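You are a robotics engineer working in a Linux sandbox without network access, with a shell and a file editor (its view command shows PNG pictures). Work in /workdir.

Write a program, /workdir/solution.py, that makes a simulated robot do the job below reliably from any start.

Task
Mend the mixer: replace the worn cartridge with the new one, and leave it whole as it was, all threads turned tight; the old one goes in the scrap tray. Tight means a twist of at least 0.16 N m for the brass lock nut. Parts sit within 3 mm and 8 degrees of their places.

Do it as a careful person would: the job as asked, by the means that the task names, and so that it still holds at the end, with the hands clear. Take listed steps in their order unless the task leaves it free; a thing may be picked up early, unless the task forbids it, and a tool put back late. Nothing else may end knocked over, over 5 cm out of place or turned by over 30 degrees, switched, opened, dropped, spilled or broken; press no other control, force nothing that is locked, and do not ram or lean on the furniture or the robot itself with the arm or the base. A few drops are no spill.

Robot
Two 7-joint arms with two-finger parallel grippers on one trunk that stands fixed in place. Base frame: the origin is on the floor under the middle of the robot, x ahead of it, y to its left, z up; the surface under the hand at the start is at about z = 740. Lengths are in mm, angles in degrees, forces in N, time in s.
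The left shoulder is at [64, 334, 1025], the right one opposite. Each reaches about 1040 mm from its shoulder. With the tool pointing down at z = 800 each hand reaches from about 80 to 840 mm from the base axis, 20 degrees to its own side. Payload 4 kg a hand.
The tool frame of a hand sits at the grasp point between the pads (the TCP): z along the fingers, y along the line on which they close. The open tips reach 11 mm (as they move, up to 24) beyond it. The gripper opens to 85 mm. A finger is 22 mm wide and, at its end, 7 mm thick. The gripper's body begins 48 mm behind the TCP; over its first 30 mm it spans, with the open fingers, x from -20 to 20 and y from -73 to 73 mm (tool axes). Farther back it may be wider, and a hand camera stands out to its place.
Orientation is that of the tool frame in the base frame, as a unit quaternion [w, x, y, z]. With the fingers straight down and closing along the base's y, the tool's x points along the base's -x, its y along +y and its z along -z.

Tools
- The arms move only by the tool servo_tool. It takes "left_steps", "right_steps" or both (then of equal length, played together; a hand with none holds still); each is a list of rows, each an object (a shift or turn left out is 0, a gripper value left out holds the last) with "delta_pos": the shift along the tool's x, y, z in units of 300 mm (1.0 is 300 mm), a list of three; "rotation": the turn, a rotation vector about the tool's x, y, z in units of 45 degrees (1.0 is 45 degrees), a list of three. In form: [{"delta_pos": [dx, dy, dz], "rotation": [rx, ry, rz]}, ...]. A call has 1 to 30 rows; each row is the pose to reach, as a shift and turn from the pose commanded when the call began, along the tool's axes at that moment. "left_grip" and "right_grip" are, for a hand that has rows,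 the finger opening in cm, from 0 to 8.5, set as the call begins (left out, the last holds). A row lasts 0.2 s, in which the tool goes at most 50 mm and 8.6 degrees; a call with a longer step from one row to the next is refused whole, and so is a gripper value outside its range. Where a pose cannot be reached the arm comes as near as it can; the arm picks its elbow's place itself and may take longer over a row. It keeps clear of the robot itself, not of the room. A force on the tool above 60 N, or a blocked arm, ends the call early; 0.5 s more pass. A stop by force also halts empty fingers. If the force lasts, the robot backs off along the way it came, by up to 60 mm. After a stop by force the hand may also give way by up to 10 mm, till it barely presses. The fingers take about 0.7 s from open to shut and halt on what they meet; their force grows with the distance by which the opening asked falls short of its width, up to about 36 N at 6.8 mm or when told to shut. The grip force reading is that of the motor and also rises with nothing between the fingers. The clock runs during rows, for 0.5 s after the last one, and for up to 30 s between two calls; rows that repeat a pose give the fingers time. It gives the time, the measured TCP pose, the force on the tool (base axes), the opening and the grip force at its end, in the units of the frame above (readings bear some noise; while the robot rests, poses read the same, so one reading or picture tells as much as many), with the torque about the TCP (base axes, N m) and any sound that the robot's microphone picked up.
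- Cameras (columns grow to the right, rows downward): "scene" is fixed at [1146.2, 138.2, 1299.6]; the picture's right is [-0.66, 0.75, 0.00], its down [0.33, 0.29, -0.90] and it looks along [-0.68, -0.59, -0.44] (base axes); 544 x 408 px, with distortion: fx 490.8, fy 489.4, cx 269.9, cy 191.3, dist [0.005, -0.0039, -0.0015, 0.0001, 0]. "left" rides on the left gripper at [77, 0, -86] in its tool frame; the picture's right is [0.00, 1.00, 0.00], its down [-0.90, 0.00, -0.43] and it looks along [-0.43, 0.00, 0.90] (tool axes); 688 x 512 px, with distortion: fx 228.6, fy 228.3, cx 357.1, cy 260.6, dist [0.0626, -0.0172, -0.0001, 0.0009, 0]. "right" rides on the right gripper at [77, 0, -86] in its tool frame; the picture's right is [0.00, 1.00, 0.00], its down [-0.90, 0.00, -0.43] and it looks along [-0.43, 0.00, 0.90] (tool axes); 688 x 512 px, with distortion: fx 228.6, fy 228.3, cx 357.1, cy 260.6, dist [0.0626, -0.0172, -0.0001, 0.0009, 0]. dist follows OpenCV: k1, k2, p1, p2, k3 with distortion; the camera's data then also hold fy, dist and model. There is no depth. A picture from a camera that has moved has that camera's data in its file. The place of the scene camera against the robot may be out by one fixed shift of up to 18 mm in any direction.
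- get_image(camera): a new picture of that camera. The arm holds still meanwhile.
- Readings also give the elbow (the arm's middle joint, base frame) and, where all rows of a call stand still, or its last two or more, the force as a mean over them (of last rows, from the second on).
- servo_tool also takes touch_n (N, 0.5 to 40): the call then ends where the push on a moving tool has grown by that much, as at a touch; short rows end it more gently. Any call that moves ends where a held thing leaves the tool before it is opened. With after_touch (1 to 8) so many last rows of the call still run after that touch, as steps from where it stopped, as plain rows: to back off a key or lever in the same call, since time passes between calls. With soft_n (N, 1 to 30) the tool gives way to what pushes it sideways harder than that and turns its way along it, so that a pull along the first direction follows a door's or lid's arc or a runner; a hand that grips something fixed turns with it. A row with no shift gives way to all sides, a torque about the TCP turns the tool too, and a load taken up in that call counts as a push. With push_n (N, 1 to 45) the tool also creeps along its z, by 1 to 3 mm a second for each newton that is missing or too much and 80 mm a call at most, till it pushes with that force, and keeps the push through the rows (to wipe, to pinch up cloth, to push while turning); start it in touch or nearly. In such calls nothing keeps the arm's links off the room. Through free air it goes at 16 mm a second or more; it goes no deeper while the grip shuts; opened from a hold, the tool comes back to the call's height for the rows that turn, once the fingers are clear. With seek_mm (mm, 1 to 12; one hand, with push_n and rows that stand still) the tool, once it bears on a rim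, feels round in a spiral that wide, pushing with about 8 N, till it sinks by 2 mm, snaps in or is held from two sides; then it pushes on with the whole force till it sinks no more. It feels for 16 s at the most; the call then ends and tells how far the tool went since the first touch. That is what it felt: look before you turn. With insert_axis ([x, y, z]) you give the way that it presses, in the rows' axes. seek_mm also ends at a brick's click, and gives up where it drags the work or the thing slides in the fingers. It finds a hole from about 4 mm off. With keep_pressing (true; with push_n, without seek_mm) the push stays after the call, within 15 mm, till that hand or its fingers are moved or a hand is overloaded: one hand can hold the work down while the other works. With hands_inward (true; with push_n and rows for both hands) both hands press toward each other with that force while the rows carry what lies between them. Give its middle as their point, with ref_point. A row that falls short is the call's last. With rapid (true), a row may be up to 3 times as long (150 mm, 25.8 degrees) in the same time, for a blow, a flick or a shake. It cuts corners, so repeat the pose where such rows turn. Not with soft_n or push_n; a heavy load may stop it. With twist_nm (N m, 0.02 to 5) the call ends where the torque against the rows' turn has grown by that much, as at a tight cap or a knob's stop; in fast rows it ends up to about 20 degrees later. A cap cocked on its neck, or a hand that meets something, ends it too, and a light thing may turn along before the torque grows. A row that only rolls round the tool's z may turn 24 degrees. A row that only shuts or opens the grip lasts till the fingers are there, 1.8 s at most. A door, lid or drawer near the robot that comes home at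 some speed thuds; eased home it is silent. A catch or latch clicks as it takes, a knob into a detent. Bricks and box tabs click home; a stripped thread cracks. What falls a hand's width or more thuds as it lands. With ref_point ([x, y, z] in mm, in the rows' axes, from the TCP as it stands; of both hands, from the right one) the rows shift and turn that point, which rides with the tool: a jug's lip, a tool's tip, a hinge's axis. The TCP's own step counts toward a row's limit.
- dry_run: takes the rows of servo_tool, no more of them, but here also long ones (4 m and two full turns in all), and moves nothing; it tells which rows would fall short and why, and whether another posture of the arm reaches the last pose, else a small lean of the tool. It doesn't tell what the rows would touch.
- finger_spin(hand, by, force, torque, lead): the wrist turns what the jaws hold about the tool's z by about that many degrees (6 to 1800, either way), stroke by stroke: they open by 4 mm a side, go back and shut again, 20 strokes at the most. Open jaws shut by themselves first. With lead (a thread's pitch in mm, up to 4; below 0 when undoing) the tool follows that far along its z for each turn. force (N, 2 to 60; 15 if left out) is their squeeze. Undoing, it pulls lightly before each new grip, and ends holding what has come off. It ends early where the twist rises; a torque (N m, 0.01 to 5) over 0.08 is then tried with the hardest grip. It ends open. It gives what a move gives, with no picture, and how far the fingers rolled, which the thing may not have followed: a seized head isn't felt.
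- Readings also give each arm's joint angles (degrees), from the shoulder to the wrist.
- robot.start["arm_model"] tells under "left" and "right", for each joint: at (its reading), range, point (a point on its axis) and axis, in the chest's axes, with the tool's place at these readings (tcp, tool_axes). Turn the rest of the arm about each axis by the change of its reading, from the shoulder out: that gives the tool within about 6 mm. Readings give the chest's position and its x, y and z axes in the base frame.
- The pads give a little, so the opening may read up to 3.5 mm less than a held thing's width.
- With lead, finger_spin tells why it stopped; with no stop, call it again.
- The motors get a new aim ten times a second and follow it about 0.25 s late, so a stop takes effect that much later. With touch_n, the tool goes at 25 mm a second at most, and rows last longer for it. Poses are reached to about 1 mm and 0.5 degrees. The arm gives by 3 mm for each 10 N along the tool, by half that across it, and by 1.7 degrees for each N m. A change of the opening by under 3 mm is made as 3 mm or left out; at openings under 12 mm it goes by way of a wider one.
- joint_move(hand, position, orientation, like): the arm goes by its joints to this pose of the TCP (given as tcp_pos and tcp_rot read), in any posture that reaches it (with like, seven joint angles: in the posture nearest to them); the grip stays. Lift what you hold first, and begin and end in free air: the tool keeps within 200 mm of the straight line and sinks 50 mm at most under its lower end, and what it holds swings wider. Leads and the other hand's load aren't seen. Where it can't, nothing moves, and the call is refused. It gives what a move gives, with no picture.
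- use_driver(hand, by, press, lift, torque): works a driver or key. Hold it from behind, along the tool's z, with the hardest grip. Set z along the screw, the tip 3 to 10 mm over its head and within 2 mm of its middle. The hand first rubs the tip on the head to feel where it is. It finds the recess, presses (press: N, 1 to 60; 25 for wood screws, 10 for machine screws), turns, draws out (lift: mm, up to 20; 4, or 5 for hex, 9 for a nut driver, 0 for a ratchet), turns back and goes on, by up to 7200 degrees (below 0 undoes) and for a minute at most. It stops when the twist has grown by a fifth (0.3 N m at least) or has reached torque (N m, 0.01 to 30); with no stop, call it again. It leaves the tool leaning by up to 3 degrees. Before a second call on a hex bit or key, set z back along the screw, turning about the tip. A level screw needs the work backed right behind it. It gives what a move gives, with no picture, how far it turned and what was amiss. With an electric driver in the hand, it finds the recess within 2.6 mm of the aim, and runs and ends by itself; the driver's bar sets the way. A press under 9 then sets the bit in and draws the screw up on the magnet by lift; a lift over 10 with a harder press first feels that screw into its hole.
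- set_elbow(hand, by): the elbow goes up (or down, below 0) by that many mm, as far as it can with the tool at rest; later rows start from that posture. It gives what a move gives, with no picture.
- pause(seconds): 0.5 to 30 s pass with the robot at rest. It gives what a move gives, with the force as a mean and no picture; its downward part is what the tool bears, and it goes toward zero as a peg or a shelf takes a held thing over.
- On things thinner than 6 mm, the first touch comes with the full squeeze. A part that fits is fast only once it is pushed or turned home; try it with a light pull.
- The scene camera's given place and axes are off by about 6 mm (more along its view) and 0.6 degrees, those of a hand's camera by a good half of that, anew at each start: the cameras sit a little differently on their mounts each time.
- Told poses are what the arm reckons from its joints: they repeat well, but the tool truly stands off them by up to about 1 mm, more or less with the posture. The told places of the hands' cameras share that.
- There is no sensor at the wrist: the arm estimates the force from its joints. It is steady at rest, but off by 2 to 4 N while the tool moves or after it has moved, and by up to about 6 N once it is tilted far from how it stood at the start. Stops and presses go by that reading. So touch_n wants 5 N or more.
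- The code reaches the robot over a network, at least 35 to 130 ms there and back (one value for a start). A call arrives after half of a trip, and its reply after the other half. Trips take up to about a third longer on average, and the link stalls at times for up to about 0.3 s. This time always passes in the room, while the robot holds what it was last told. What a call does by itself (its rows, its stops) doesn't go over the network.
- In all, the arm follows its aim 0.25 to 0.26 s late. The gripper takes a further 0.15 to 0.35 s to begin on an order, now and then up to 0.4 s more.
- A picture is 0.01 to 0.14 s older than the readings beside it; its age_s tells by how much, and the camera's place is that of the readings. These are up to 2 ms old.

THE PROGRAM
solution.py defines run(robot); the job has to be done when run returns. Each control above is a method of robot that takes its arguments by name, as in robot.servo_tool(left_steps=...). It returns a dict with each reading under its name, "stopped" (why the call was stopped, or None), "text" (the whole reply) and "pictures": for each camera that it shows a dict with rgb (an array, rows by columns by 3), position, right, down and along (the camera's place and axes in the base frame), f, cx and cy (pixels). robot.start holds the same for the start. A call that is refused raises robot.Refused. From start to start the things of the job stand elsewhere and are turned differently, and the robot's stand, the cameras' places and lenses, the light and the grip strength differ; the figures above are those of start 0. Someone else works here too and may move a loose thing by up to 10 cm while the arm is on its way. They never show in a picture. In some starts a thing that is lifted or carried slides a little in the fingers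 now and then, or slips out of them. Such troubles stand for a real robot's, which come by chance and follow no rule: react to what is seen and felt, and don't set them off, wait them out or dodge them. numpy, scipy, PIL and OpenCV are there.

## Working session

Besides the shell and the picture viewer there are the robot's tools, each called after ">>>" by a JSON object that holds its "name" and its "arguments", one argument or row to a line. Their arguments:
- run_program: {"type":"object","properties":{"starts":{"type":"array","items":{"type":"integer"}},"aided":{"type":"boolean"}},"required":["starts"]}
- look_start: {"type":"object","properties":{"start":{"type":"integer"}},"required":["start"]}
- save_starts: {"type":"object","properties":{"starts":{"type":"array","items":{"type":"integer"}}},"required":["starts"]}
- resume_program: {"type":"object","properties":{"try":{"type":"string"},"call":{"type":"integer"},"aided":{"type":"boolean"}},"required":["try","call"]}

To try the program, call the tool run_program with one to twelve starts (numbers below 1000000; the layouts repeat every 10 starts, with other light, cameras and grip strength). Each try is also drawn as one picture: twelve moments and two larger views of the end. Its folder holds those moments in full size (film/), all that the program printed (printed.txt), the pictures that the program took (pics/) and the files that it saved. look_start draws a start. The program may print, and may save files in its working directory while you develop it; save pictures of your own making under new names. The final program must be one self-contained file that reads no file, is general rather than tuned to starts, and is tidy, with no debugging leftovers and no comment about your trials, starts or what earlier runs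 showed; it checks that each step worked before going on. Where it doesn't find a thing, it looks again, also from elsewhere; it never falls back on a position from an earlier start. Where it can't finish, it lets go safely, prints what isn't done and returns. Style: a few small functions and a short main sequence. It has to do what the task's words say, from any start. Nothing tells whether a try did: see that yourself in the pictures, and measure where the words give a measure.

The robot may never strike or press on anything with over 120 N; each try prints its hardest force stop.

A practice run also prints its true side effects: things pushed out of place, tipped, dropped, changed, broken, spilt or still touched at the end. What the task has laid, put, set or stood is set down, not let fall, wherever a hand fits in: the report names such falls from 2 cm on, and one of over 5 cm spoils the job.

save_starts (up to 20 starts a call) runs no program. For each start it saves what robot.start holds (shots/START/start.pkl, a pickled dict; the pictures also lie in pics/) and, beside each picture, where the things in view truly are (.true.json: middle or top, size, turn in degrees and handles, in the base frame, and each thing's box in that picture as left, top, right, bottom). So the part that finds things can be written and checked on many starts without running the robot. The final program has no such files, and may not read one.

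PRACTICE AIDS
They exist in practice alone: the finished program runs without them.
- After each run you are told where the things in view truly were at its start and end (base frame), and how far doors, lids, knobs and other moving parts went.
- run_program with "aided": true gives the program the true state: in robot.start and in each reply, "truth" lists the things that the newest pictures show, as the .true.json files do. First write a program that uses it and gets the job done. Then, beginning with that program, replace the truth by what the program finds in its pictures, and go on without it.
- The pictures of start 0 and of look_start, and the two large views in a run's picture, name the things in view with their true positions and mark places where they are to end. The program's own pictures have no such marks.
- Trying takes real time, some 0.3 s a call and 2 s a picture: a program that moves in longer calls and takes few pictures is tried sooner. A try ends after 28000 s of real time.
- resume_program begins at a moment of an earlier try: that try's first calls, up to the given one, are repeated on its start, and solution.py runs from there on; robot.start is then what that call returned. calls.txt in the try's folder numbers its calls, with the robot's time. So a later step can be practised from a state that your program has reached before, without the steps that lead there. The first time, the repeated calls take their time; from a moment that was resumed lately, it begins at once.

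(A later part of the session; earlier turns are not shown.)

```bash
cd /workdir; ls; ls dev runs; wc -l dev/part1.py dev/part2.py; cat dev/part1.py
```

```text
dev
pics
runs
shots
solution.py
start0
dev:
aided.py
aided_lib.py
base.py
cal.pkl
data.py
e1.py
e10.py
e11.py
e2.py
e3.py
e4.py
e5.py
e6.py
e7.py
e8.py
e9.py
mont.py
part1.py
part2.py
t1.py
t2.py
t3.py
t4.py
t5.py
t6.py
t7.py
t8.py
vis0.py
vis1.py

runs:
002_start1
003_start3
004_start3
005_start3
006_start3
007_start3
008_start3
009_start3
010_start3
011_start3
012_start3
013_start3
014_start0
014_start8
015_start0
016_start12
016_start5
016_start7
016_start9
  221 dev/part1.py
  596 dev/part2.py
  817 total
"""Replaces the cartridge of a mixer tap.

Lengths are in mm, angles in degrees. The pose of a thing is [x, y, z of its foot, yaw, pitch].
The yaw of a hand is the direction away from its camera; its fingers close across that direction.
"""
from collections import namedtuple

import cv2
import numpy as np
from scipy.optimize import least_squares
from scipy.spatial.transform import Rotation

BOARD = 751     # the board's top as expected; a touch on the tap corrects it
TRAVEL = 227    # the TCP's height over the board at which whatever it holds clears the tap
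TIPS = 24       # how far the fingertips reach below the TCP
WRIST = 309     # the wrist's height over the TCP
REACH = 726     # from the shoulder to the wrist
TWIST = 32, 328  # the yaws that a wrist allows, counted from the direction in which its arm reaches
PITCH = 2       # of the lock nut's thread
THREAD = 1440   # how far the lock nut turns between loose and home
TIGHT = 0.3     # the twist that the lock nut is given, in N m


class Stuck(Exception):
    """A step did not work, and there is no way left to make it good."""


class Mishap(Stuck):
    """A step did not work, but it can be tried again."""


def wrap(angle):
    return (angle + 180) % 360 - 180


def unit(angle):
    return np.array([np.cos(np.radians(angle)), np.sin(np.radians(angle))])


def heading(vector):
    return np.degrees(np.arctan2(vector[1], vector[0]))


def apart(a, b):
    return np.linalg.norm(np.subtract(a[:2], b[:2]))


def ramp(value, low, high):
    return np.clip((value - low) / (high - low), 0, 1)


# ---------------------------------------------------------------- Seeing

def arc(radius, height, angles):
    """Points on a level circle, each followed by its normal."""
    x, y = unit(np.asarray(angles))
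    return np.c_[radius * x, radius * y, height + 0 * x, x, y, 0 * x]


def circles(*sizes, count=16):
    return np.vstack([arc(radius, height, np.arange(count) * 360 / count) for radius, height in sizes])


def flanks(radius, low, high, count):
    """The two upright outlines of a cylinder."""
    return np.vstack([arc(radius, height, [-100, 100]) for height in np.linspace(low, high, count)])


def line(start, end, height, count):
    x, y = unit(heading(np.subtract(end, start)) + 90)
    return np.c_[np.linspace(start, end, count), np.tile([height, x, y, 0], (count, 1))]


def box(x, y, height):
    return np.vstack([line((15 - x, side * y), (x - 15, side * y), height, 20) for side in (1, -1)] +
                     [line((side * x, 15 - y), (side * x, y - 15), height, 20) for side in (1, -1)])


# hold: the TCP's height over the foot of a gripped part; seat: that foot's height over the board once fitted.
# edges: outlines for an exact fit; rings, marks: shades that tell where the thing is and how it is turned.
# A thing without marks is round, and counts as turned so that its x points away from the camera.
Thing = namedtuple('Thing', 'name width height hold seat edges rings marks', defaults=[()])

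FAR = np.linspace(-80, 80, 24)
NEAR = FAR + 180
DOT = np.vstack([circles((7.6, 25), count=48), line((-6, 0), (6, 0), 25, 12)])
CARTRIDGE = np.vstack([arc(3.7, 91, FAR[::2]), arc(4.3, 73, NEAR[::2]), arc(11, 71, FAR), arc(16.6, 0, NEAR),
                       flanks(4.5, 76, 88, 6), flanks(11.2, 58, 69, 6), flanks(17.4, 5, 40, 12)])
STEM = [('brass', circles((2, 78), (2, 84), (2, 90), count=4)), ('not brass', circles((9, 90)))]
BODY = circles((11, 20), (11, 45), count=8)

LEVER = Thing('lever', 42, 25, 26, 151,
              np.vstack([DOT, circles((18.3, 24.5), count=48)] + [line((25, y), (90, y), 25, 25) for y in (-7, 7)]),
              [('dot', circles((3, 25), (6, 25))), ('metal', circles((9.5, 25), (16, 25)))],
              [('red', line((-4, -4), (4, -4), 25, 4)), ('blue', line((-4, 4), (4, 4), 25, 4)),
               ('metal', line((25, 0), (85, 0), 25, 12))])
SHROUD = Thing('shroud', 53, 48, 40, 102,
               np.vstack([circles((12, 47.5), count=48), arc(25, 46, FAR), arc(26.7, -0.5, NEAR)]),
               [('metal', circles((14, 47), (22, 46))), ('shaded', circles((10, 47))), ('blue', circles((30, 46)))])
NUT = Thing('lock nut', 48, 42, 38, 103,
            np.vstack([circles((11.5, 42), count=48), arc(22.3, 42, FAR), arc(23.6, 0, NEAR)]),
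            [('brass', circles((13.5, 42), (20.5, 42))), ('shaded', circles((9, 42)))])
RING = Thing('thrust ring', 35, 9, 25, 132,
             np.vstack([arc(11, 8, NEAR), arc(17.5, 10, FAR), arc(12, 0, FAR), arc(17.5, 0, NEAR)]),
             [('white', circles((12.5, 9), (16, 9))), ('blue', circles((4, 9))), ('not white', circles((23, 9)))])
NEW = Thing('new cartridge', 35, 91, 67, 76, CARTRIDGE, [*STEM, ('vivid', BODY)])
WORN = Thing('worn cartridge', 35, 91, 67, 76, CARTRIDGE, [*STEM, ('brown', BODY)])
TRAY = Thing('scrap tray', 156, 25, 0, 0, None,
             [('red', circles((20, 10), (40, 20), (55, 25))), ('not red', circles((68, 25), (82, 25)))],
             [('red', box(51, 51, 25)), ('not red', box(60, 60, 25))])
PLATE = Thing('tap', 230, 10, 0, 0, box(95, 65, 10),
              [('plain', circles((55, 10))), ('blue', circles((120, 10), count=24))],
              [('plain', box(89, 59, 10)), ('blue', box(102, 72, 10))])
LOOSE = LEVER, SHROUD, NUT, RING, NEW, WORN, TRAY

# Things that are not round, as cylinders: (distance along the thing, radius, height).
OUTLINES = {LEVER.name: [(0, 21, 25), (40, 10, 25), (65, 10, 25), (90, 10, 25)],
            PLATE.name: [(0, 30, 176), (-40, 75, 10), (40, 75, 10), *[(u, 14, 116) for u in range(40, 170, 20)]]}


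def placed(points, poses):
    """The points of a thing at each of several poses."""
    x, y, z = points.T[:3]
    (cos_yaw, sin_yaw), (cos_pitch, sin_pitch) = unit(poses[:, 3:4]), unit(poses[:, 4:5])
    x, z = x * cos_pitch + z * sin_pitch, z * cos_pitch - x * sin_pitch
    return np.dstack([x * cos_yaw - y * sin_yaw, x * sin_yaw + y * cos_yaw, z]) + poses[:, None, :3]


def shades(logs):
    """How well each pixel fits each named shade, from 0 to 1."""
    red, green, blue = np.moveaxis(logs, 2, 0)
    is_blue, is_red = ramp(blue - red, 0.1, 0.25), ramp(red - green, 0.2, 0.4) * ramp(blue - green, -0.5, -0.3)
    plain = (1 - is_blue) * ramp(blue - red, -0.45, -0.3)
    level = green - np.median(green[is_blue > 0.9]) if (is_blue > 0.9).any() else green - green.mean()
    brass = ramp(green - blue, 0.3, 0.6) * ramp(red - green, 0.05, 0.15)
    white = plain * ramp(level, 0.1, 0.35)
    return {'blue': is_blue, 'red': is_red, 'not red': 1 - is_red, 'plain': plain, 'white': white, 'brass': brass,
            'dot': np.maximum(is_red, is_blue), 'vivid': ramp(blue - green, 0.3, 0.5),
            'brown': ramp(red - blue, 0.1, 0.3) * ramp(green - blue, 0, 0.1) * (1 - brass), 'not brass': 1 - brass,
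            'shaded': 1 - ramp(level, -0.4, 0), 'metal': plain * ramp(level, -0.5, -0.2), 'not white': 1 - white}


def discs(thing, pose):
    """Upright cylinders [x, y, radius, top] that cover a thing."""
    own = np.array(OUTLINES.get(thing.name, [(0, thing.width / 2, thing.height)]), float)
    return np.c_[pose[:2] + own[:, :1] * unit(pose[3]), own[:, 1], pose[2] + own[:, 2]]


def gaps(ours, theirs):
    """The gap between each of our cylinders and each of theirs."""
    return np.linalg.norm(ours[..., None, :2] - theirs[:, :2], axis=-1) - ours[..., None, 2] - theirs[:, 2]


class View:
    """A picture with its camera, in which things can be searched for and measured."""

    def __init__(self, picture, mount=np.zeros(6)):
        self.picture = picture
        self.lens = np.array([[picture['f'], 0, picture['cx']],
                              [0, picture.get('fy', picture['f']), picture['cy']], [0, 0, 1]])
        rgb = cv2.undistort(picture['rgb'].astype(np.float32), self.lens, np.array(picture.get('dist', [0.] * 5)))
        self.logs = np.log(cv2.GaussianBlur(rgb, (0, 0), 0.7) + 15)
        self.shades = {name: np.pad(shade, 1) for name, shade in shades(self.logs).items()}
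        self.remount(mount)

    def remount(self, mount):
        """Corrects the camera's told place by a shift and a turn along its own axes."""
        axes = np.array([self.picture[axis] for axis in ('right', 'down', 'along')])
        self.place = self.picture['position'] + mount[:3] @ axes
        self.axes = Rotation.from_rotvec(mount[3:], degrees=True).as_matrix() @ axes
        return self

    def pixels(self, points):
        seen = (points - self.place) @ (self.lens @ self.axes).T
        return seen[..., :2] / np.maximum(seen[..., 2:], 1)

    def match(self, patches, poses):
        """How well the shades of a thing fit the picture at each pose, from 0 to 1."""
        score = np.ones(len(poses))
        for name, points in patches:
            shade = self.shades[name]
            at = np.clip(self.pixels(placed(points, poses)) + 1.5, 0, np.array(shade.shape[::-1]) - 1).astype(int)
            score *= shade[at[..., 1], at[..., 0]].mean(axis=1) ** (1 / len(patches))
        return score

    def search(self, thing, centre, radius, allowed=lambda poses: poses):
        """The best pose of a thing round a place and at that place's height, and its score."""
        steps = np.arange(-radius, radius + 1, max(thing.width / 30, 2))
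        poses = np.array(np.meshgrid(centre[0] + steps, centre[1] + steps, centre[2], 0, 0)).reshape(5, -1).T
        poses = allowed(poses)
        poses = poses[np.argsort(self.match(thing.rings, poses))[-200:]]
        if thing.marks:
            poses = (poses[:, None] + np.outer(np.arange(0, 360, 3), [0, 0, 0, 1, 0])).reshape(-1, 5)
        else:
            poses[:, 3] = heading((poses[:, :3] - self.place).T)
        score = self.match([*thing.rings, *thing.marks], poses)
        return poses[score.argmax()], score.max()

    def blue_patch(self, centre):
        """The rectangle (middle, size, yaw) round the broad blue area about a place."""
        steps = np.arange(-640, 641, 5)
        poses = np.array(np.meshgrid(centre[0] + steps, centre[1] + steps, centre[2], 0, 0)).reshape(5, -1).T
        blue = self.match([('blue', np.zeros((1, 3)))], poses).reshape(len(steps), -1) > 0.5
        broad = cv2.morphologyEx(blue.astype(np.uint8), cv2.MORPH_OPEN, cv2.getStructuringElement(cv2.MORPH_ELLIPSE, (17, 17)))
        if not broad.any():
            raise Stuck('the board was not found')
        return cv2.minAreaRect(poses[broad.ravel() > 0, :2].astype(np.float32))

    def contrast(self, edges, poses, gap):
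        sides = [self.pixels(placed(edges[:, :3] + side * edges[:, 3:], poses)) for side in (gap, -gap)]
        a, b = (cv2.remap(self.logs, at.astype(np.float32), None, cv2.INTER_LINEAR) for at in sides)
        return np.sqrt(np.linalg.norm(a - b, axis=2)).mean(axis=1)

    def fit(self, edges, pose, spread):
        """Moves a pose, by about the spread, until the edges lie on those of the picture."""
        random, cover = np.random.default_rng(0), np.diag(np.square(spread))
        for gap in np.geomspace(2, 0.6, 9):
            poses = random.multivariate_normal(pose, cover, 600)
            best = poses[np.argsort(self.contrast(edges, poses, gap))[-40:]]
            pose, cover = best.mean(axis=0), 2 * np.cov(best.T)
        return pose
```

```bash
cd /workdir; cat dev/part2.py
```

```text
# ---------------------------------------------------------------- Moving

def pointing_down(yaw):
    return Rotation.from_euler('z', yaw, degrees=True) * Rotation.from_quat([0, 1, 0, 0])


class Arm:
    """One arm, with its fingers kept pointing straight down."""

    def __init__(self, robot, hand):
        self.robot, self.hand, self.side = robot, hand, 1 if hand == 'left' else -1
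        self.shoulder = np.add(robot.start['chest position'], robot.start['arm_model'][hand]['point'][1])
        self.mount, self.held, self.told = np.zeros(6), None, ''
        self.read(robot.start)
        self.settle()

    def read(self, reply):
        self.place = np.array(reply[self.hand + '_tcp_pos'])
        self.turn = Rotation.from_quat(np.roll(reply[self.hand + '_tcp_rot'], -1))
        self.yaw = heading(self.turn.apply([-1, 0, 0]))
        self.opening, self.wrist = reply[self.hand + '_opening'], reply[self.hand + '_joint angles'][6]
        self.told += reply['text']
        return reply

    def settle(self, share=1.0):
        """Draws the commanded pose, which is only reckoned, toward the measured one."""
        if share == 1:
            self.aim, self.aim_turn = self.place, self.turn
        self.aim = self.aim + share * (self.place - self.aim)
        self.aim_turn = self.aim_turn * Rotation.from_rotvec(share * (self.aim_turn.inv() * self.turn).as_rotvec())
        self.aim_yaw = heading(self.aim_turn.apply([-1, 0, 0]))

    def azimuth(self, xy):
        return heading(xy[:2] - self.shoulder[:2])

    def twist(self, yaw, xy):
        return (yaw - self.azimuth(xy)) % 360

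    def allows(self, yaw, xy):
        return TWIST[0] <= self.twist(yaw, xy) <= TWIST[1]

    def span(self, z):
        """How far from its shoulder the arm reaches at a height."""
        return np.sqrt(REACH ** 2 - (z + WRIST - self.shoulder[2]) ** 2)

    def reaches(self, xy, z):
        return 280 < apart(xy, self.shoulder) <= self.span(z)

    def within(self, xy, z):
        """The nearest place that the arm reaches at a height."""
        return self.shoulder[:2] + unit(self.azimuth(xy)) * min(apart(xy, self.shoulder), self.span(z))

    def servo(self, rows, grip=None, **options):
        """Runs rows and tells why they were stopped, if they were."""
        options[self.hand + '_steps'] = rows
        if grip is not None:
            options[self.hand + '_grip'] = min(grip, 85) / 10
        stopped = self.read(self.robot.servo_tool(**options))['stopped']
        if stopped:
            self.settle()
        if self.held and (abs(self.opening - self.held.width) > 4 or 'left the tool' in (stopped or '')):
            self.settle()
            part, self.held = self.held, None
            raise Mishap(f'the {part.name} is not in the fingers')
        return stopped

    def turn_to(self, yaw, xy):
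        """The turn to a yaw, the way round that the wrist allows."""
        short = wrap(yaw - self.aim_yaw)
        swing = wrap(self.azimuth(xy) - self.azimuth(self.aim))
        rough = self.twist(yaw, xy) - (180 - self.side * self.wrist) + swing
        return short if abs(short) < 3 and abs(swing) < 10 else rough + wrap(short - rough)

    def move(self, xy=None, z=None, yaw=None, grip=None, step=35, touch=None):
        """Goes straight to a pose, by one step in each row; tells whether a touch ended the way."""
        goal = np.r_[self.aim[:2] if xy is None else xy[:2], self.aim[2] if z is None else z]
        yaw = self.aim_yaw if yaw is None else yaw
        for _ in range(8):
            turn, way = self.turn_to(yaw, goal), np.linalg.norm(goal - self.aim)
            if way < 0.5 and abs(turn) < 0.5 and grip is None:
                return False
            count = int(np.ceil(max(way / step, abs(turn) / 8, 1)))
            path = np.linspace([*self.aim, self.aim_yaw], [*goal, self.aim_yaw + turn], count + 1)[1:]
            path, back = path[:21 if abs(turn) > 170 else 29], self.aim_turn.inv()
            rows = [{'delta_pos': (back.apply(row[:3] - self.aim) / 300).tolist(),
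                     'rotation': ((back * pointing_down(row[3])).as_rotvec(degrees=True) / 45).tolist()} for row in path]
            stopped = self.servo(rows + rows[-1:], grip, **({'touch_n': touch} if touch else {}))
            if stopped and 'left the tool' in stopped:
                continue
            if stopped and touch:
                return True
            missed = np.linalg.norm(self.place - path[-1, :3])
            self.aim, self.aim_turn = path[-1, :3], pointing_down(path[-1, 3])
            self.settle(1 if stopped or missed > 2.5 else 0.3)
            if stopped or missed > 6:
                break
            if len(path) == count:
                return False
        raise Mishap(f'the {self.hand} hand did not get where it was sent')

    def roll(self, angle, rise=0.0, **options):
        """Turns the hand about its own axis; tells whether that was stopped."""
        shares = np.linspace(0, 1, int(abs(angle) / 24) + 2)[1:]
        stopped = self.servo([{'delta_pos': [0, 0, -rise * share / 300], 'rotation': [0, 0, -angle * share / 45]}
                              for share in shares], **options)
        if not stopped:
            self.aim, self.aim_yaw = self.aim + [0, 0, rise], self.aim_yaw + angle
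            self.aim_turn = self.aim_turn * Rotation.from_euler('z', -angle, degrees=True)
        return bool(stopped)

    def feel(self, z):
        """Goes down until it touches; tells how far above the expected height that was."""
        return self.place[2] - z if self.move(z=z - 7, step=4, touch=6.5) else -np.inf

    def grasp(self, part):
        self.held = part
        self.servo([{}], grip=0)

    def release(self, opening):
        self.held = None
        self.servo([{}], grip=opening)

    def look(self):
        return View(self.read(self.robot.get_image(camera=self.hand))['pictures'][self.hand], self.mount)

    def rest(self, by_joints=False):
        """Goes out of the other arm's way; by its joints, it also takes a posture far from their ends."""
        place, yaw = self.shoulder + [280, 120 * self.side, 85], 100 * self.side
        if not by_joints:
            return self.move(place, place[2], yaw, grip=85)
        posture = [-self.side * self.azimuth(place), 0, 0, 95, 0, 85, self.side * (180 - self.twist(yaw, place))]
        self.read(self.robot.joint_move(hand=self.hand, position=place.tolist(), like=posture,
                                        orientation=np.roll(pointing_down(yaw).as_quat(), 1).tolist()))
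        self.settle()

    def outline(self, pose, yaw, opening):
        """Cylinders [x, y, radius, bottom] that cover the hand at a pose."""
        own = np.array([(-77, 0, 32, 60), (0, 0, 45, 48)] + [
            (0, side * y, radius, bottom) for side in (1, -1)
            for y, radius, bottom in ((opening / 2 + 2, 11, -TIPS), (opening / 2 + 12, 14, 0), (53, 22, 25))])
        return np.c_[pose[:2] + own[:, :1] * unit(yaw) + own[:, 1:2] * unit(yaw + 90), own[:, 2], pose[2] + own[:, 3]]


# ---------------------------------------------------------------- The work place

class Bench:
    """Knows where the tap, the board and the loose things are, and takes the hands to them."""

    def __init__(self, robot):
        self.robot, self.arms = robot, [Arm(robot, 'left'), Arm(robot, 'right')]
        self.arm = self.main = None
        self.floor, self.tap, self.offset, self.board = BOARD, None, np.zeros(2), None
        self.places = {}

    def other(self, arm):
        return self.arms[arm is self.arms[0]]

    def switch(self, arm):
        if self.arm not in (arm, None):
            self.rise()
            self.arm.rest()
        self.arm = arm

    def rise(self):
        z = max(self.floor + TRAVEL, self.arm.aim[2])
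        self.arm.move(self.arm.within(self.arm.aim, z), z)

    def travel(self, xy, z, yaw, grip=None):
        """Takes the hand to a pose, over the top of everything unless it is nearly there."""
        arm, high = self.arm, max(z, self.floor + TRAVEL)
        if apart(xy, arm.aim) > 15 or abs(wrap(yaw - arm.aim_yaw)) > 20:
            self.rise()
            arm.move(arm.within(xy, high), high, yaw, grip)
            grip = None
        arm.move(arm.within(xy, z), z, yaw, grip)

    def survey(self):
        """Finds the tap, the board, the tray and the new cartridge, and chooses the arm that works on the tap."""
        for arm in self.arms:
            arm.rest(by_joints=True)
        views = [View(picture) for picture in self.robot.start['pictures'].values()]
        for x, y in [(450, 250), (450, -250), (550, 0), (400, 550), (400, -550), (None, None)]:
            self.tap, score = max((view.search(PLATE, [550, 0, self.floor], 650) for view in views), key=lambda a: a[1])
            if score > 0.7 and self.overlook():
                break
            if x is None:
                raise Stuck('the tap was not found')
            self.switch(self.arms[y < 0])
            self.arm.move(np.array([x, y]), self.floor + 330, 180)
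            views = [self.arm.look()]
        for thing in (TRAY, NEW):
            if thing.name not in self.places:
                self.locate(thing, self.arm)
        self.main = min(self.arms, key=lambda arm: (
            not arm.reaches(self.tap, self.floor + TRAVEL - 10),
            sum(not arm.reaches(pose, self.floor + 136) for pose in self.places.values()), apart(self.tap, arm.shoulder)))

    def overlook(self):
        """Looks at the whole board from high over the supposed tap; tells whether the tap is there."""
        self.switch(min(self.arms, key=lambda arm: apart(self.tap, arm.shoulder)))
        yaw = min(self.tap[3] + 90, self.tap[3] - 90, key=lambda a: abs(self.arm.twist(a, self.tap) - 180))
        self.travel(self.tap[:2] + 60 * unit(yaw), self.floor + 290, yaw)
        view = self.arm.look()
        lever, score = view.search(LEVER, self.tap[:3] + [0, 0, LEVER.seat], 100)
        plate, plate_score = view.search(PLATE, [*lever[:2], self.floor], 8)
        if min(score, plate_score) < 0.7:
            return False
        self.tap = np.r_[lever[:2], self.floor, lever[3] + wrap(2 * (plate[3] - lever[3])) / 2, 0]
        self.board = view.blue_patch(self.tap)
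        for thing in (TRAY, NEW):
            self.spot(view, thing, self.tap, 520)
        return True

    def margin(self, points):
        """How far points lie inside the board's edge."""
        centre, size, yaw = self.board
        offsets = (points[..., :2] - centre) @ np.c_[unit(yaw), unit(yaw + 90)]
        return np.min(np.divide(size, 2) - np.abs(offsets), axis=-1)

    def stance(self):
        """The yaw at which the hand works on the tap."""
        return self.tap[3] + (0 if self.main.allows(self.tap[3], self.tap) else 180)

    def calibrate(self):
        """Feels the tap's height, and finds how the camera sits on its mount from views of the lever's dot."""
        self.switch(self.main)
        arm = self.main
        self.travel(self.tap, self.floor + TRAVEL, self.stance())
        arm.move(self.see_lever(arm.look()), grip=0)
        error = arm.feel(self.floor + LEVER.seat + LEVER.height + TIPS)
        if not np.isfinite(error):
            raise Stuck('the top of the tap was not felt')
        self.floor += error
        for pose in (self.tap, *self.places.values()):
            pose[2] = self.floor
        arm.move(z=self.floor + TRAVEL - 20)
        views, dots, inward = [], [], arm.azimuth(self.tap) + 180
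        for twist, side, shift in ((70, 0, 0), (250, 0, 0), (250, 70, 50), (160, -70, 50), (70, 70, 50)):
            arm.move(self.tap[:2] + shift * unit(inward + side), self.floor + TRAVEL - 20, inward + 180 + twist, grip=85)
            views.append(arm.look())
            dots.append(views[-1].pixels(self.see_lever(views[-1], DOT)[:3] + [0, 0, LEVER.height]))

        def misses(guess):
            dot = np.r_[guess[6:], self.floor + LEVER.seat + LEVER.height]
            off = [view.remount(guess[:6]).pixels(dot) - seen for view, seen in zip(views, dots)]
            return np.r_[np.ravel(off) / 0.5, guess[:6] / [3, 3, 6, 0.35, 0.35, 0.35]]
        best = least_squares(misses, np.r_[arm.mount, self.tap[:2]])
        if np.abs(best.fun).max() > 5:
            raise Stuck('the views of the tap do not agree')
        arm.mount, self.tap[:2] = best.x[:6], best.x[6:]

    def see_lever(self, view, edges=LEVER.edges):
        """The pose of the lever on the tap."""
        pose, score = view.search(LEVER, self.tap[:3] + [0, 0, LEVER.seat], 30)
        if score < 0.7:
            raise Mishap('the lever is not seen on the tap')
        return view.fit(edges, pose, [1.5, 1.5, 0, 3, 0])

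    def view_tap(self, grip=None):
        """Looks at the tap from over its axis, and follows its foot plate if that has moved."""
        for _ in range(5):
            self.travel(self.tap, self.floor + TRAVEL, self.stance(), grip)
            view = self.arm.look()
            axes = np.array([unit(self.tap[3]), unit(self.tap[3] + 90)])
            plate = view.fit(PLATE.edges, self.tap - np.r_[self.offset @ axes, 0, 0, 0], [1.5, 1.5, 0, 1.5, 0])
            if view.match(PLATE.marks, plate[None])[0] < 0.7:
                plate = view.search(PLATE, self.tap, 150)[0]
                plate[3] = self.tap[3] + wrap(2 * (plate[3] - self.tap[3])) / 2
                plate = view.fit(PLATE.edges, plate, [3, 3, 0, 2, 0])
            before, self.tap = self.tap, plate + np.r_[self.offset @ axes, 0, 0, 0]
            if apart(before, self.tap) < 3 and abs(before[3] - plate[3]) < 4:
                return view
        raise Stuck('the tap is not seen clearly')

    def true_up(self, pose):
        """Takes the middle of a part on the tap as the tap's axis from now on."""
        self.offset = self.offset + np.array([unit(self.tap[3]), unit(self.tap[3] + 90)]) @ (pose[:2] - self.tap[:2])
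        self.tap[:2] = pose[:2]

    def on_tap(self, view, part):
        """Whether a part is seen in its place on the tap."""
        pose = self.tap + [0, 0, part.seat, 0, 0]
        if part is LEVER:
            return view.search(LEVER, pose, 4)[1] > 0.8
        return view.match(part.rings[:1], pose[None])[0] > 0.6

    def spot(self, view, thing, centre, radius, shunned=()):
        """Searches a view for a thing on the board, notes where it seems to be, and returns its score."""
        def allowed(poses):
            away = [np.linalg.norm(poses[:, :2] - place[:2], axis=1) > 35 for place in (self.tap, *shunned)]
            return poses[np.all([self.margin(poses) > -25, *away], axis=0)]
        pose, score = view.search(thing, [*centre[:2], self.places.get(thing.name, self.tap)[2]], radius, allowed)
        if score > (0.25 if thing is NEW else 0.6):
            self.places[thing.name] = pose
        else:
            self.places.pop(thing.name, None)
        return score

    def obstacles(self, but):
        others = [discs(thing, self.places[thing.name]) for thing in LOOSE if thing.name in self.places and thing is not but]
        return np.vstack([discs(PLATE, self.tap), *others])

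    def clear_yaw(self, part, pose):
        """The yaw that leaves the hand most room when it holds a part at a pose."""
        arm, things = self.arm, self.obstacles(but=part)

        def worth(yaw):
            hand = arm.outline(pose[:3] + [0, 0, part.hold], yaw, part.width + 20)
            room = gaps(hand, things)[hand[:, 3:] < things[:, 3] + 8].min(initial=20)
            askew = abs(wrap(2 * (yaw - self.tap[3]))) / 2
            return room - askew / 15 - abs(arm.turn_to(yaw, pose)) / 100
        yaws = pose[3] + np.r_[-30:31:15, 150:211:15] if part is LEVER else self.tap[3] + np.arange(0, 360, 15)
        return max((yaw for yaw in yaws if arm.allows(yaw, pose)), key=worth)

    def free_spot(self, part, yaw, shared=False, shunned=()):
        """A pose on the board near the tap with room for a part and the hand; if shared, for either hand."""
        steps = np.arange(-450, 451, 10)
        spots = self.tap[:2] + np.array(np.meshgrid(steps, steps)).reshape(2, -1).T
        ours = discs(part, np.array([0, 0, 0, yaw])) + np.c_[spots, 0 * spots][:, None]
        things = np.vstack([self.obstacles(but=part), *[discs(part, pose) for pose in shunned]])
        lack = (np.where(things[:, 3] > self.floor + 60, 75, 30) - gaps(ours, things)).max(axis=(1, 2)).clip(0)
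        ours_reaches, other_reaches = (np.array([arm.reaches(spot, self.floor + TRAVEL) for spot in spots])
                                       for arm in (self.arm, self.other(self.arm)))
        fits = ((self.margin(ours) - ours[..., 2]).min(axis=1) > 12) & (lack < 20) & ours_reaches & (other_reaches | (not shared))
        if not fits.any():
            raise Stuck(f'there is no room for the {part.name}')
        cost = np.linalg.norm(spots - self.tap[:2], axis=1) + 15 * lack + 60 * other_reaches
        return np.r_[spots[fits][cost[fits].argmin()], self.floor, yaw, 0]

    def hover(self, thing, arm):
        """Takes a hand over a thing's last known place: the given hand if it reaches, else the other."""
        pose, held = self.places[thing.name], self.arm.held
        z = pose[2] + thing.height + (held.hold + 28 if held else 45)
        arm = arm if arm.reaches(pose, z) else self.other(arm)
        if not arm.reaches(pose, z):
            return False
        self.use(arm)
        part = thing if thing is not TRAY else WORN
        self.travel(pose, z, self.clear_yaw(part, pose), None if held else part.width + 22)
        return True

    def locate(self, thing, arm):
        """Finds a thing on the board and makes sure of it from close by; ends with a hand over it."""
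        centre, size, yaw = self.board
        stations = [centre + share * max(size) * unit(yaw + 90 * (size[1] > size[0])) for share in (0, -0.3, 0.3)]
        shunned = []
        for station, turn in [(station, turn) for turn in (90, 0, 180) for station in stations] + [(None, None)]:
            for _ in range(4):
                if thing.name not in self.places or not self.hover(thing, arm):
                    break
                view, guess = self.arm.look(), self.places[thing.name]
                if self.confirm(view, thing, guess):
                    return self.places[thing.name]
                if thing.name in self.places and apart(self.places[thing.name], guess) < 12:
                    shunned.append(guess)
                    self.spot(view, thing, guess, 150, shunned)
            if station is None:
                raise Stuck(f'the {thing.name} was not found standing on the board within reach')
            if not self.arm.held and not self.arm.reaches(station, self.floor + TRAVEL):
                self.switch(min(self.arms, key=lambda one: apart(one.shoulder, station)))
            self.travel(station, self.floor + TRAVEL + 20, self.tap[3] + (turn if self.arm.allows(self.tap[3] + turn, station) else 90))
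            self.spot(self.arm.look(), thing, station, 450, shunned)

    def confirm(self, view, thing, guess):
        """Whether a thing stands right under the hand; its place is noted either way."""
        score = self.spot(view, thing, guess, 150)
        if score < 0.6 or apart(self.places[thing.name], guess) > 12:
            return False
        if thing.edges is None:
            return True
        pose = self.places[thing.name] = view.fit(thing.edges, self.places[thing.name], [2, 2, 0, 2 * (thing is LEVER), 0])
        return view.contrast(thing.edges, pose[None], 1)[0] > 0.6

    def pick(self, part, arm):
        """Picks a part off the board."""
        pose = self.locate(part, arm)
        self.travel(pose, self.arm.aim[2], self.clear_yaw(part, pose))
        if self.arm.move(z=pose[2] + part.hold, step=5, touch=10):
            raise Mishap(f'the fingers met something on their way to the {part.name}')
        self.arm.grasp(part)
        self.arm.move(z=self.arm.aim[2] + 30, step=10)
        self.lever_turn = pose[3] - self.arm.yaw
        del self.places[part.name]

    def set_down(self, pose, yaw):
        """Stands the held part at a pose, and lets go only once it is borne; tells whether it was."""
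        arm, part = self.arm, self.arm.held
        self.travel(pose, pose[2] + part.hold + 30, yaw)
        if not -7 < arm.feel(pose[2] + part.hold) < 18:
            return False
        self.places[part.name] = pose
        arm.release(part.width + 20)
        arm.move(z=pose[2] + part.height + 45, step=25)
        return True

    def park(self, shared=False):
        """Sets the held part down on a free spot of the board."""
        part, shunned = self.arm.held, []
        for _ in range(3):
            pose = self.free_spot(part, self.tap[3], shared, shunned)
            yaw = self.tap[3] - self.lever_turn if part is LEVER else self.clear_yaw(part, pose)
            if self.set_down(pose, yaw):
                return self.locate(part, self.arm)
            shunned.append(pose)
        raise Stuck(f'the {part.name} could not be set down')

    def use(self, arm):
        """Changes to an arm; a held part is passed on by way of the board."""
        part = self.arm.held
        if part and arm is not self.arm:
            self.park(shared=True)
            self.pick(part, arm)
        self.switch(arm)


# ---------------------------------------------------------------- The steps of the job

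def restart_stroke(bench, twist):
    """Lets go of the lock nut, turns the wrist back and grips again."""
    arm = bench.arm
    arm.release(NUT.width + 10)
    arm.move(bench.tap)
    arm.roll(twist - arm.twist(arm.aim_yaw, arm.aim))
    arm.grasp(NUT)


def unscrew(bench, left):
    """Undoes the lock nut, which has about so far to go, until it follows a light pull."""
    arm, stroke = bench.arm, TWIST[1] - TWIST[0]
    for _ in range(12):
        restart_stroke(bench, TWIST[0])
        arm.roll(stroke, PITCH * stroke / 360)
        left -= stroke
        z = arm.aim[2]
        if left < 0 and not arm.move(z=z + 10, step=2, touch=8):
            return
        arm.move(z=z)
    raise Stuck('the lock nut does not come off')


def screw_home(bench):
    """Runs the lock nut down in long strokes, then tightens it by feel."""
    arm, left = bench.arm, THREAD - 150
    while left > 0:
        stroke = min(arm.twist(arm.aim_yaw, arm.aim) - TWIST[0], left)
        if arm.roll(-stroke, -PITCH * stroke / 360, twist_nm=0.5) and left > THREAD / 2:
            unscrew(bench, THREAD - left)
            raise Mishap('the lock nut did not take its thread')
        left -= stroke
        if left > 0:
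            restart_stroke(bench, TWIST[1])
    arm.held = None
    for _ in range(4):
        reply = arm.read(bench.robot.finger_spin(hand=arm.hand, by=900, lead=PITCH, force=20, torque=TIGHT))
        arm.settle()
        if 'torque asked' in (reply['stopped'] or '') and reply.get('fingers rolled', 0) < 20:
            return
    raise Stuck('the lock nut does not get tight')


def press_shroud(bench):
    """Presses on the shroud's top with the fingertips until it snaps in."""
    arm, top = bench.arm, bench.floor + SHROUD.seat + SHROUD.height + TIPS
    for force in (32, 38, 44):
        if 'snap' in arm.told:
            return
        arm.move(bench.tap, top + 30, step=20)
        arm.move(grip=28)
        arm.move(z=top + 8)
        if abs(arm.feel(top)) > 5:
            raise Mishap('the shroud is not felt in its place')
        arm.servo([{}] * 10, push_n=force)
        arm.settle()
    if 'snap' not in arm.told:
        raise Stuck('the shroud does not snap in')


def lift_off(bench, part):
    """Takes a part off the tap; tells whether it was there."""
    bench.switch(bench.main)
    arm, view = bench.arm, bench.view_tap(part.width + 20)
    if not bench.on_tap(view, part):
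        return False
    if part is LEVER:
        bench.lever_turn = bench.see_lever(view)[3] - arm.yaw
    if part is SHROUD:
        bench.true_up(view.fit(part.edges, np.r_[bench.tap[:2], bench.floor + part.seat, arm.yaw, 0], [1.5, 1.5, 0, 0, 0]))
    arm.move(bench.tap, bench.floor + TRAVEL - 20)
    if arm.move(z=bench.floor + part.seat + part.hold, step=5, touch=10):
        raise Mishap(f'the fingers met something on their way to the {part.name}')
    if part is NUT:
        unscrew(bench, THREAD)
    else:
        arm.grasp(part)
    arm.move(bench.tap, bench.floor + TRAVEL, step=10)
    return True


def take(bench, part):
    """Gets a part into a hand, from the tap or from the board."""
    if not bench.arm.held and (part.name in bench.places or not lift_off(bench, part)):
        bench.pick(part, bench.main)


def take_off(bench, part):
    take(bench, part)
    bench.park()


def scrap(bench, part):
    take(bench, part)
    for _ in range(3):
        pose = bench.locate(TRAY, bench.arm) + [0, 0, 4, 0, 0]
        if bench.set_down(pose, bench.arm.aim_yaw):
            break
    if bench.arm.held or apart(bench.locate(part, bench.arm), pose) > 30:
        raise Mishap(f'the {part.name} is not in the tray')


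def put_on(bench, part):
    """Puts a part in its place on the tap and makes it fast."""
    take(bench, part)
    bench.use(bench.main)
    arm, view = bench.arm, bench.view_tap()
    guess = np.r_[arm.place - [0, 0, part.hold + 2], arm.yaw + (bench.lever_turn if part is LEVER else 0), 0]
    held = view.fit(part.edges, guess, [1.5, 1.5, 3, 2 * (part is LEVER), 1.5 * (part is not LEVER)])
    offset, turn = held[:3] - arm.place, wrap(bench.tap[3] + bench.lever_set - held[3]) if part is LEVER else 0
    if view.contrast(part.edges, held[None], 1)[0] < 0.6 or abs(held[4]) > 4 or apart(held, arm.place) > 6:
        bench.park()
        raise Mishap(f'the {part.name} sat badly in the fingers')
    offset = Rotation.from_euler('z', turn, degrees=True).apply(offset)
    arm.move(bench.tap[:2] - offset[:2], yaw=arm.yaw + turn)
    arm.told = ''
    error = arm.feel(bench.floor + part.seat - offset[2] + (PITCH * THREAD / 360 if part is NUT else 0))
    if abs(error) > 3.5:
        raise Mishap(f'the {part.name} did not go to its seat')
    if part is NUT:
        screw_home(bench)
    else:
        arm.release(part.width + 20)
    if part is SHROUD:
        press_shroud(bench)
    arm.move(z=bench.floor + TRAVEL, step=25)
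    view = bench.view_tap(85)
    if not bench.on_tap(view, part):
        raise Mishap(f'the {part.name} is not seen in its place')
    if part is LEVER and abs(wrap(bench.see_lever(view)[3] - bench.tap[3] - bench.lever_set)) > 4:
        raise Mishap('the lever is not turned as it was')


def prepare(bench, _):
    bench.survey()
    bench.calibrate()
    lever = bench.see_lever(bench.view_tap())
    bench.true_up(lever)
    bench.lever_set = lever[3] - bench.tap[3]


def attempt(bench, step, part):
    """Does a step, again after each mishap."""
    for tries_left in range(5, -1, -1):
        try:
            return step(bench, part)
        except Mishap as mishap:
            if not tries_left:
                raise
            print(f'Trying again: {mishap}.')
            if not bench.arm.held:
                bench.arm.release(max(bench.arm.opening, part.width + 20))
            bench.arm.move(z=min(bench.arm.aim[2] + 60, bench.floor + TRAVEL), step=10)


def withdraw(bench):
    """Sets down what is still held and takes the hand away."""
    if bench.arm and bench.arm.held:
        bench.park()
    bench.switch(bench.other(bench.arm))


def run(robot):
    bench = Bench(robot)
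    steps = [(prepare, PLATE), *[(take_off, part) for part in (LEVER, SHROUD, NUT, RING)], (scrap, WORN),
             *[(put_on, part) for part in (NEW, RING, NUT, SHROUD, LEVER)]]
    try:
        while steps:
            attempt(bench, *steps[0])
            steps.pop(0)
        print('The mixer is mended.')
    except (Stuck, robot.Refused) as reason:
        print(f'Stopped: {reason}. Not done:', ', '.join(f'{step.__name__} {part.name}' for step, part in steps))
    try:
        withdraw(bench)
    except (Stuck, robot.Refused) as reason:
        print(f'The hand could not withdraw: {reason}.')
```

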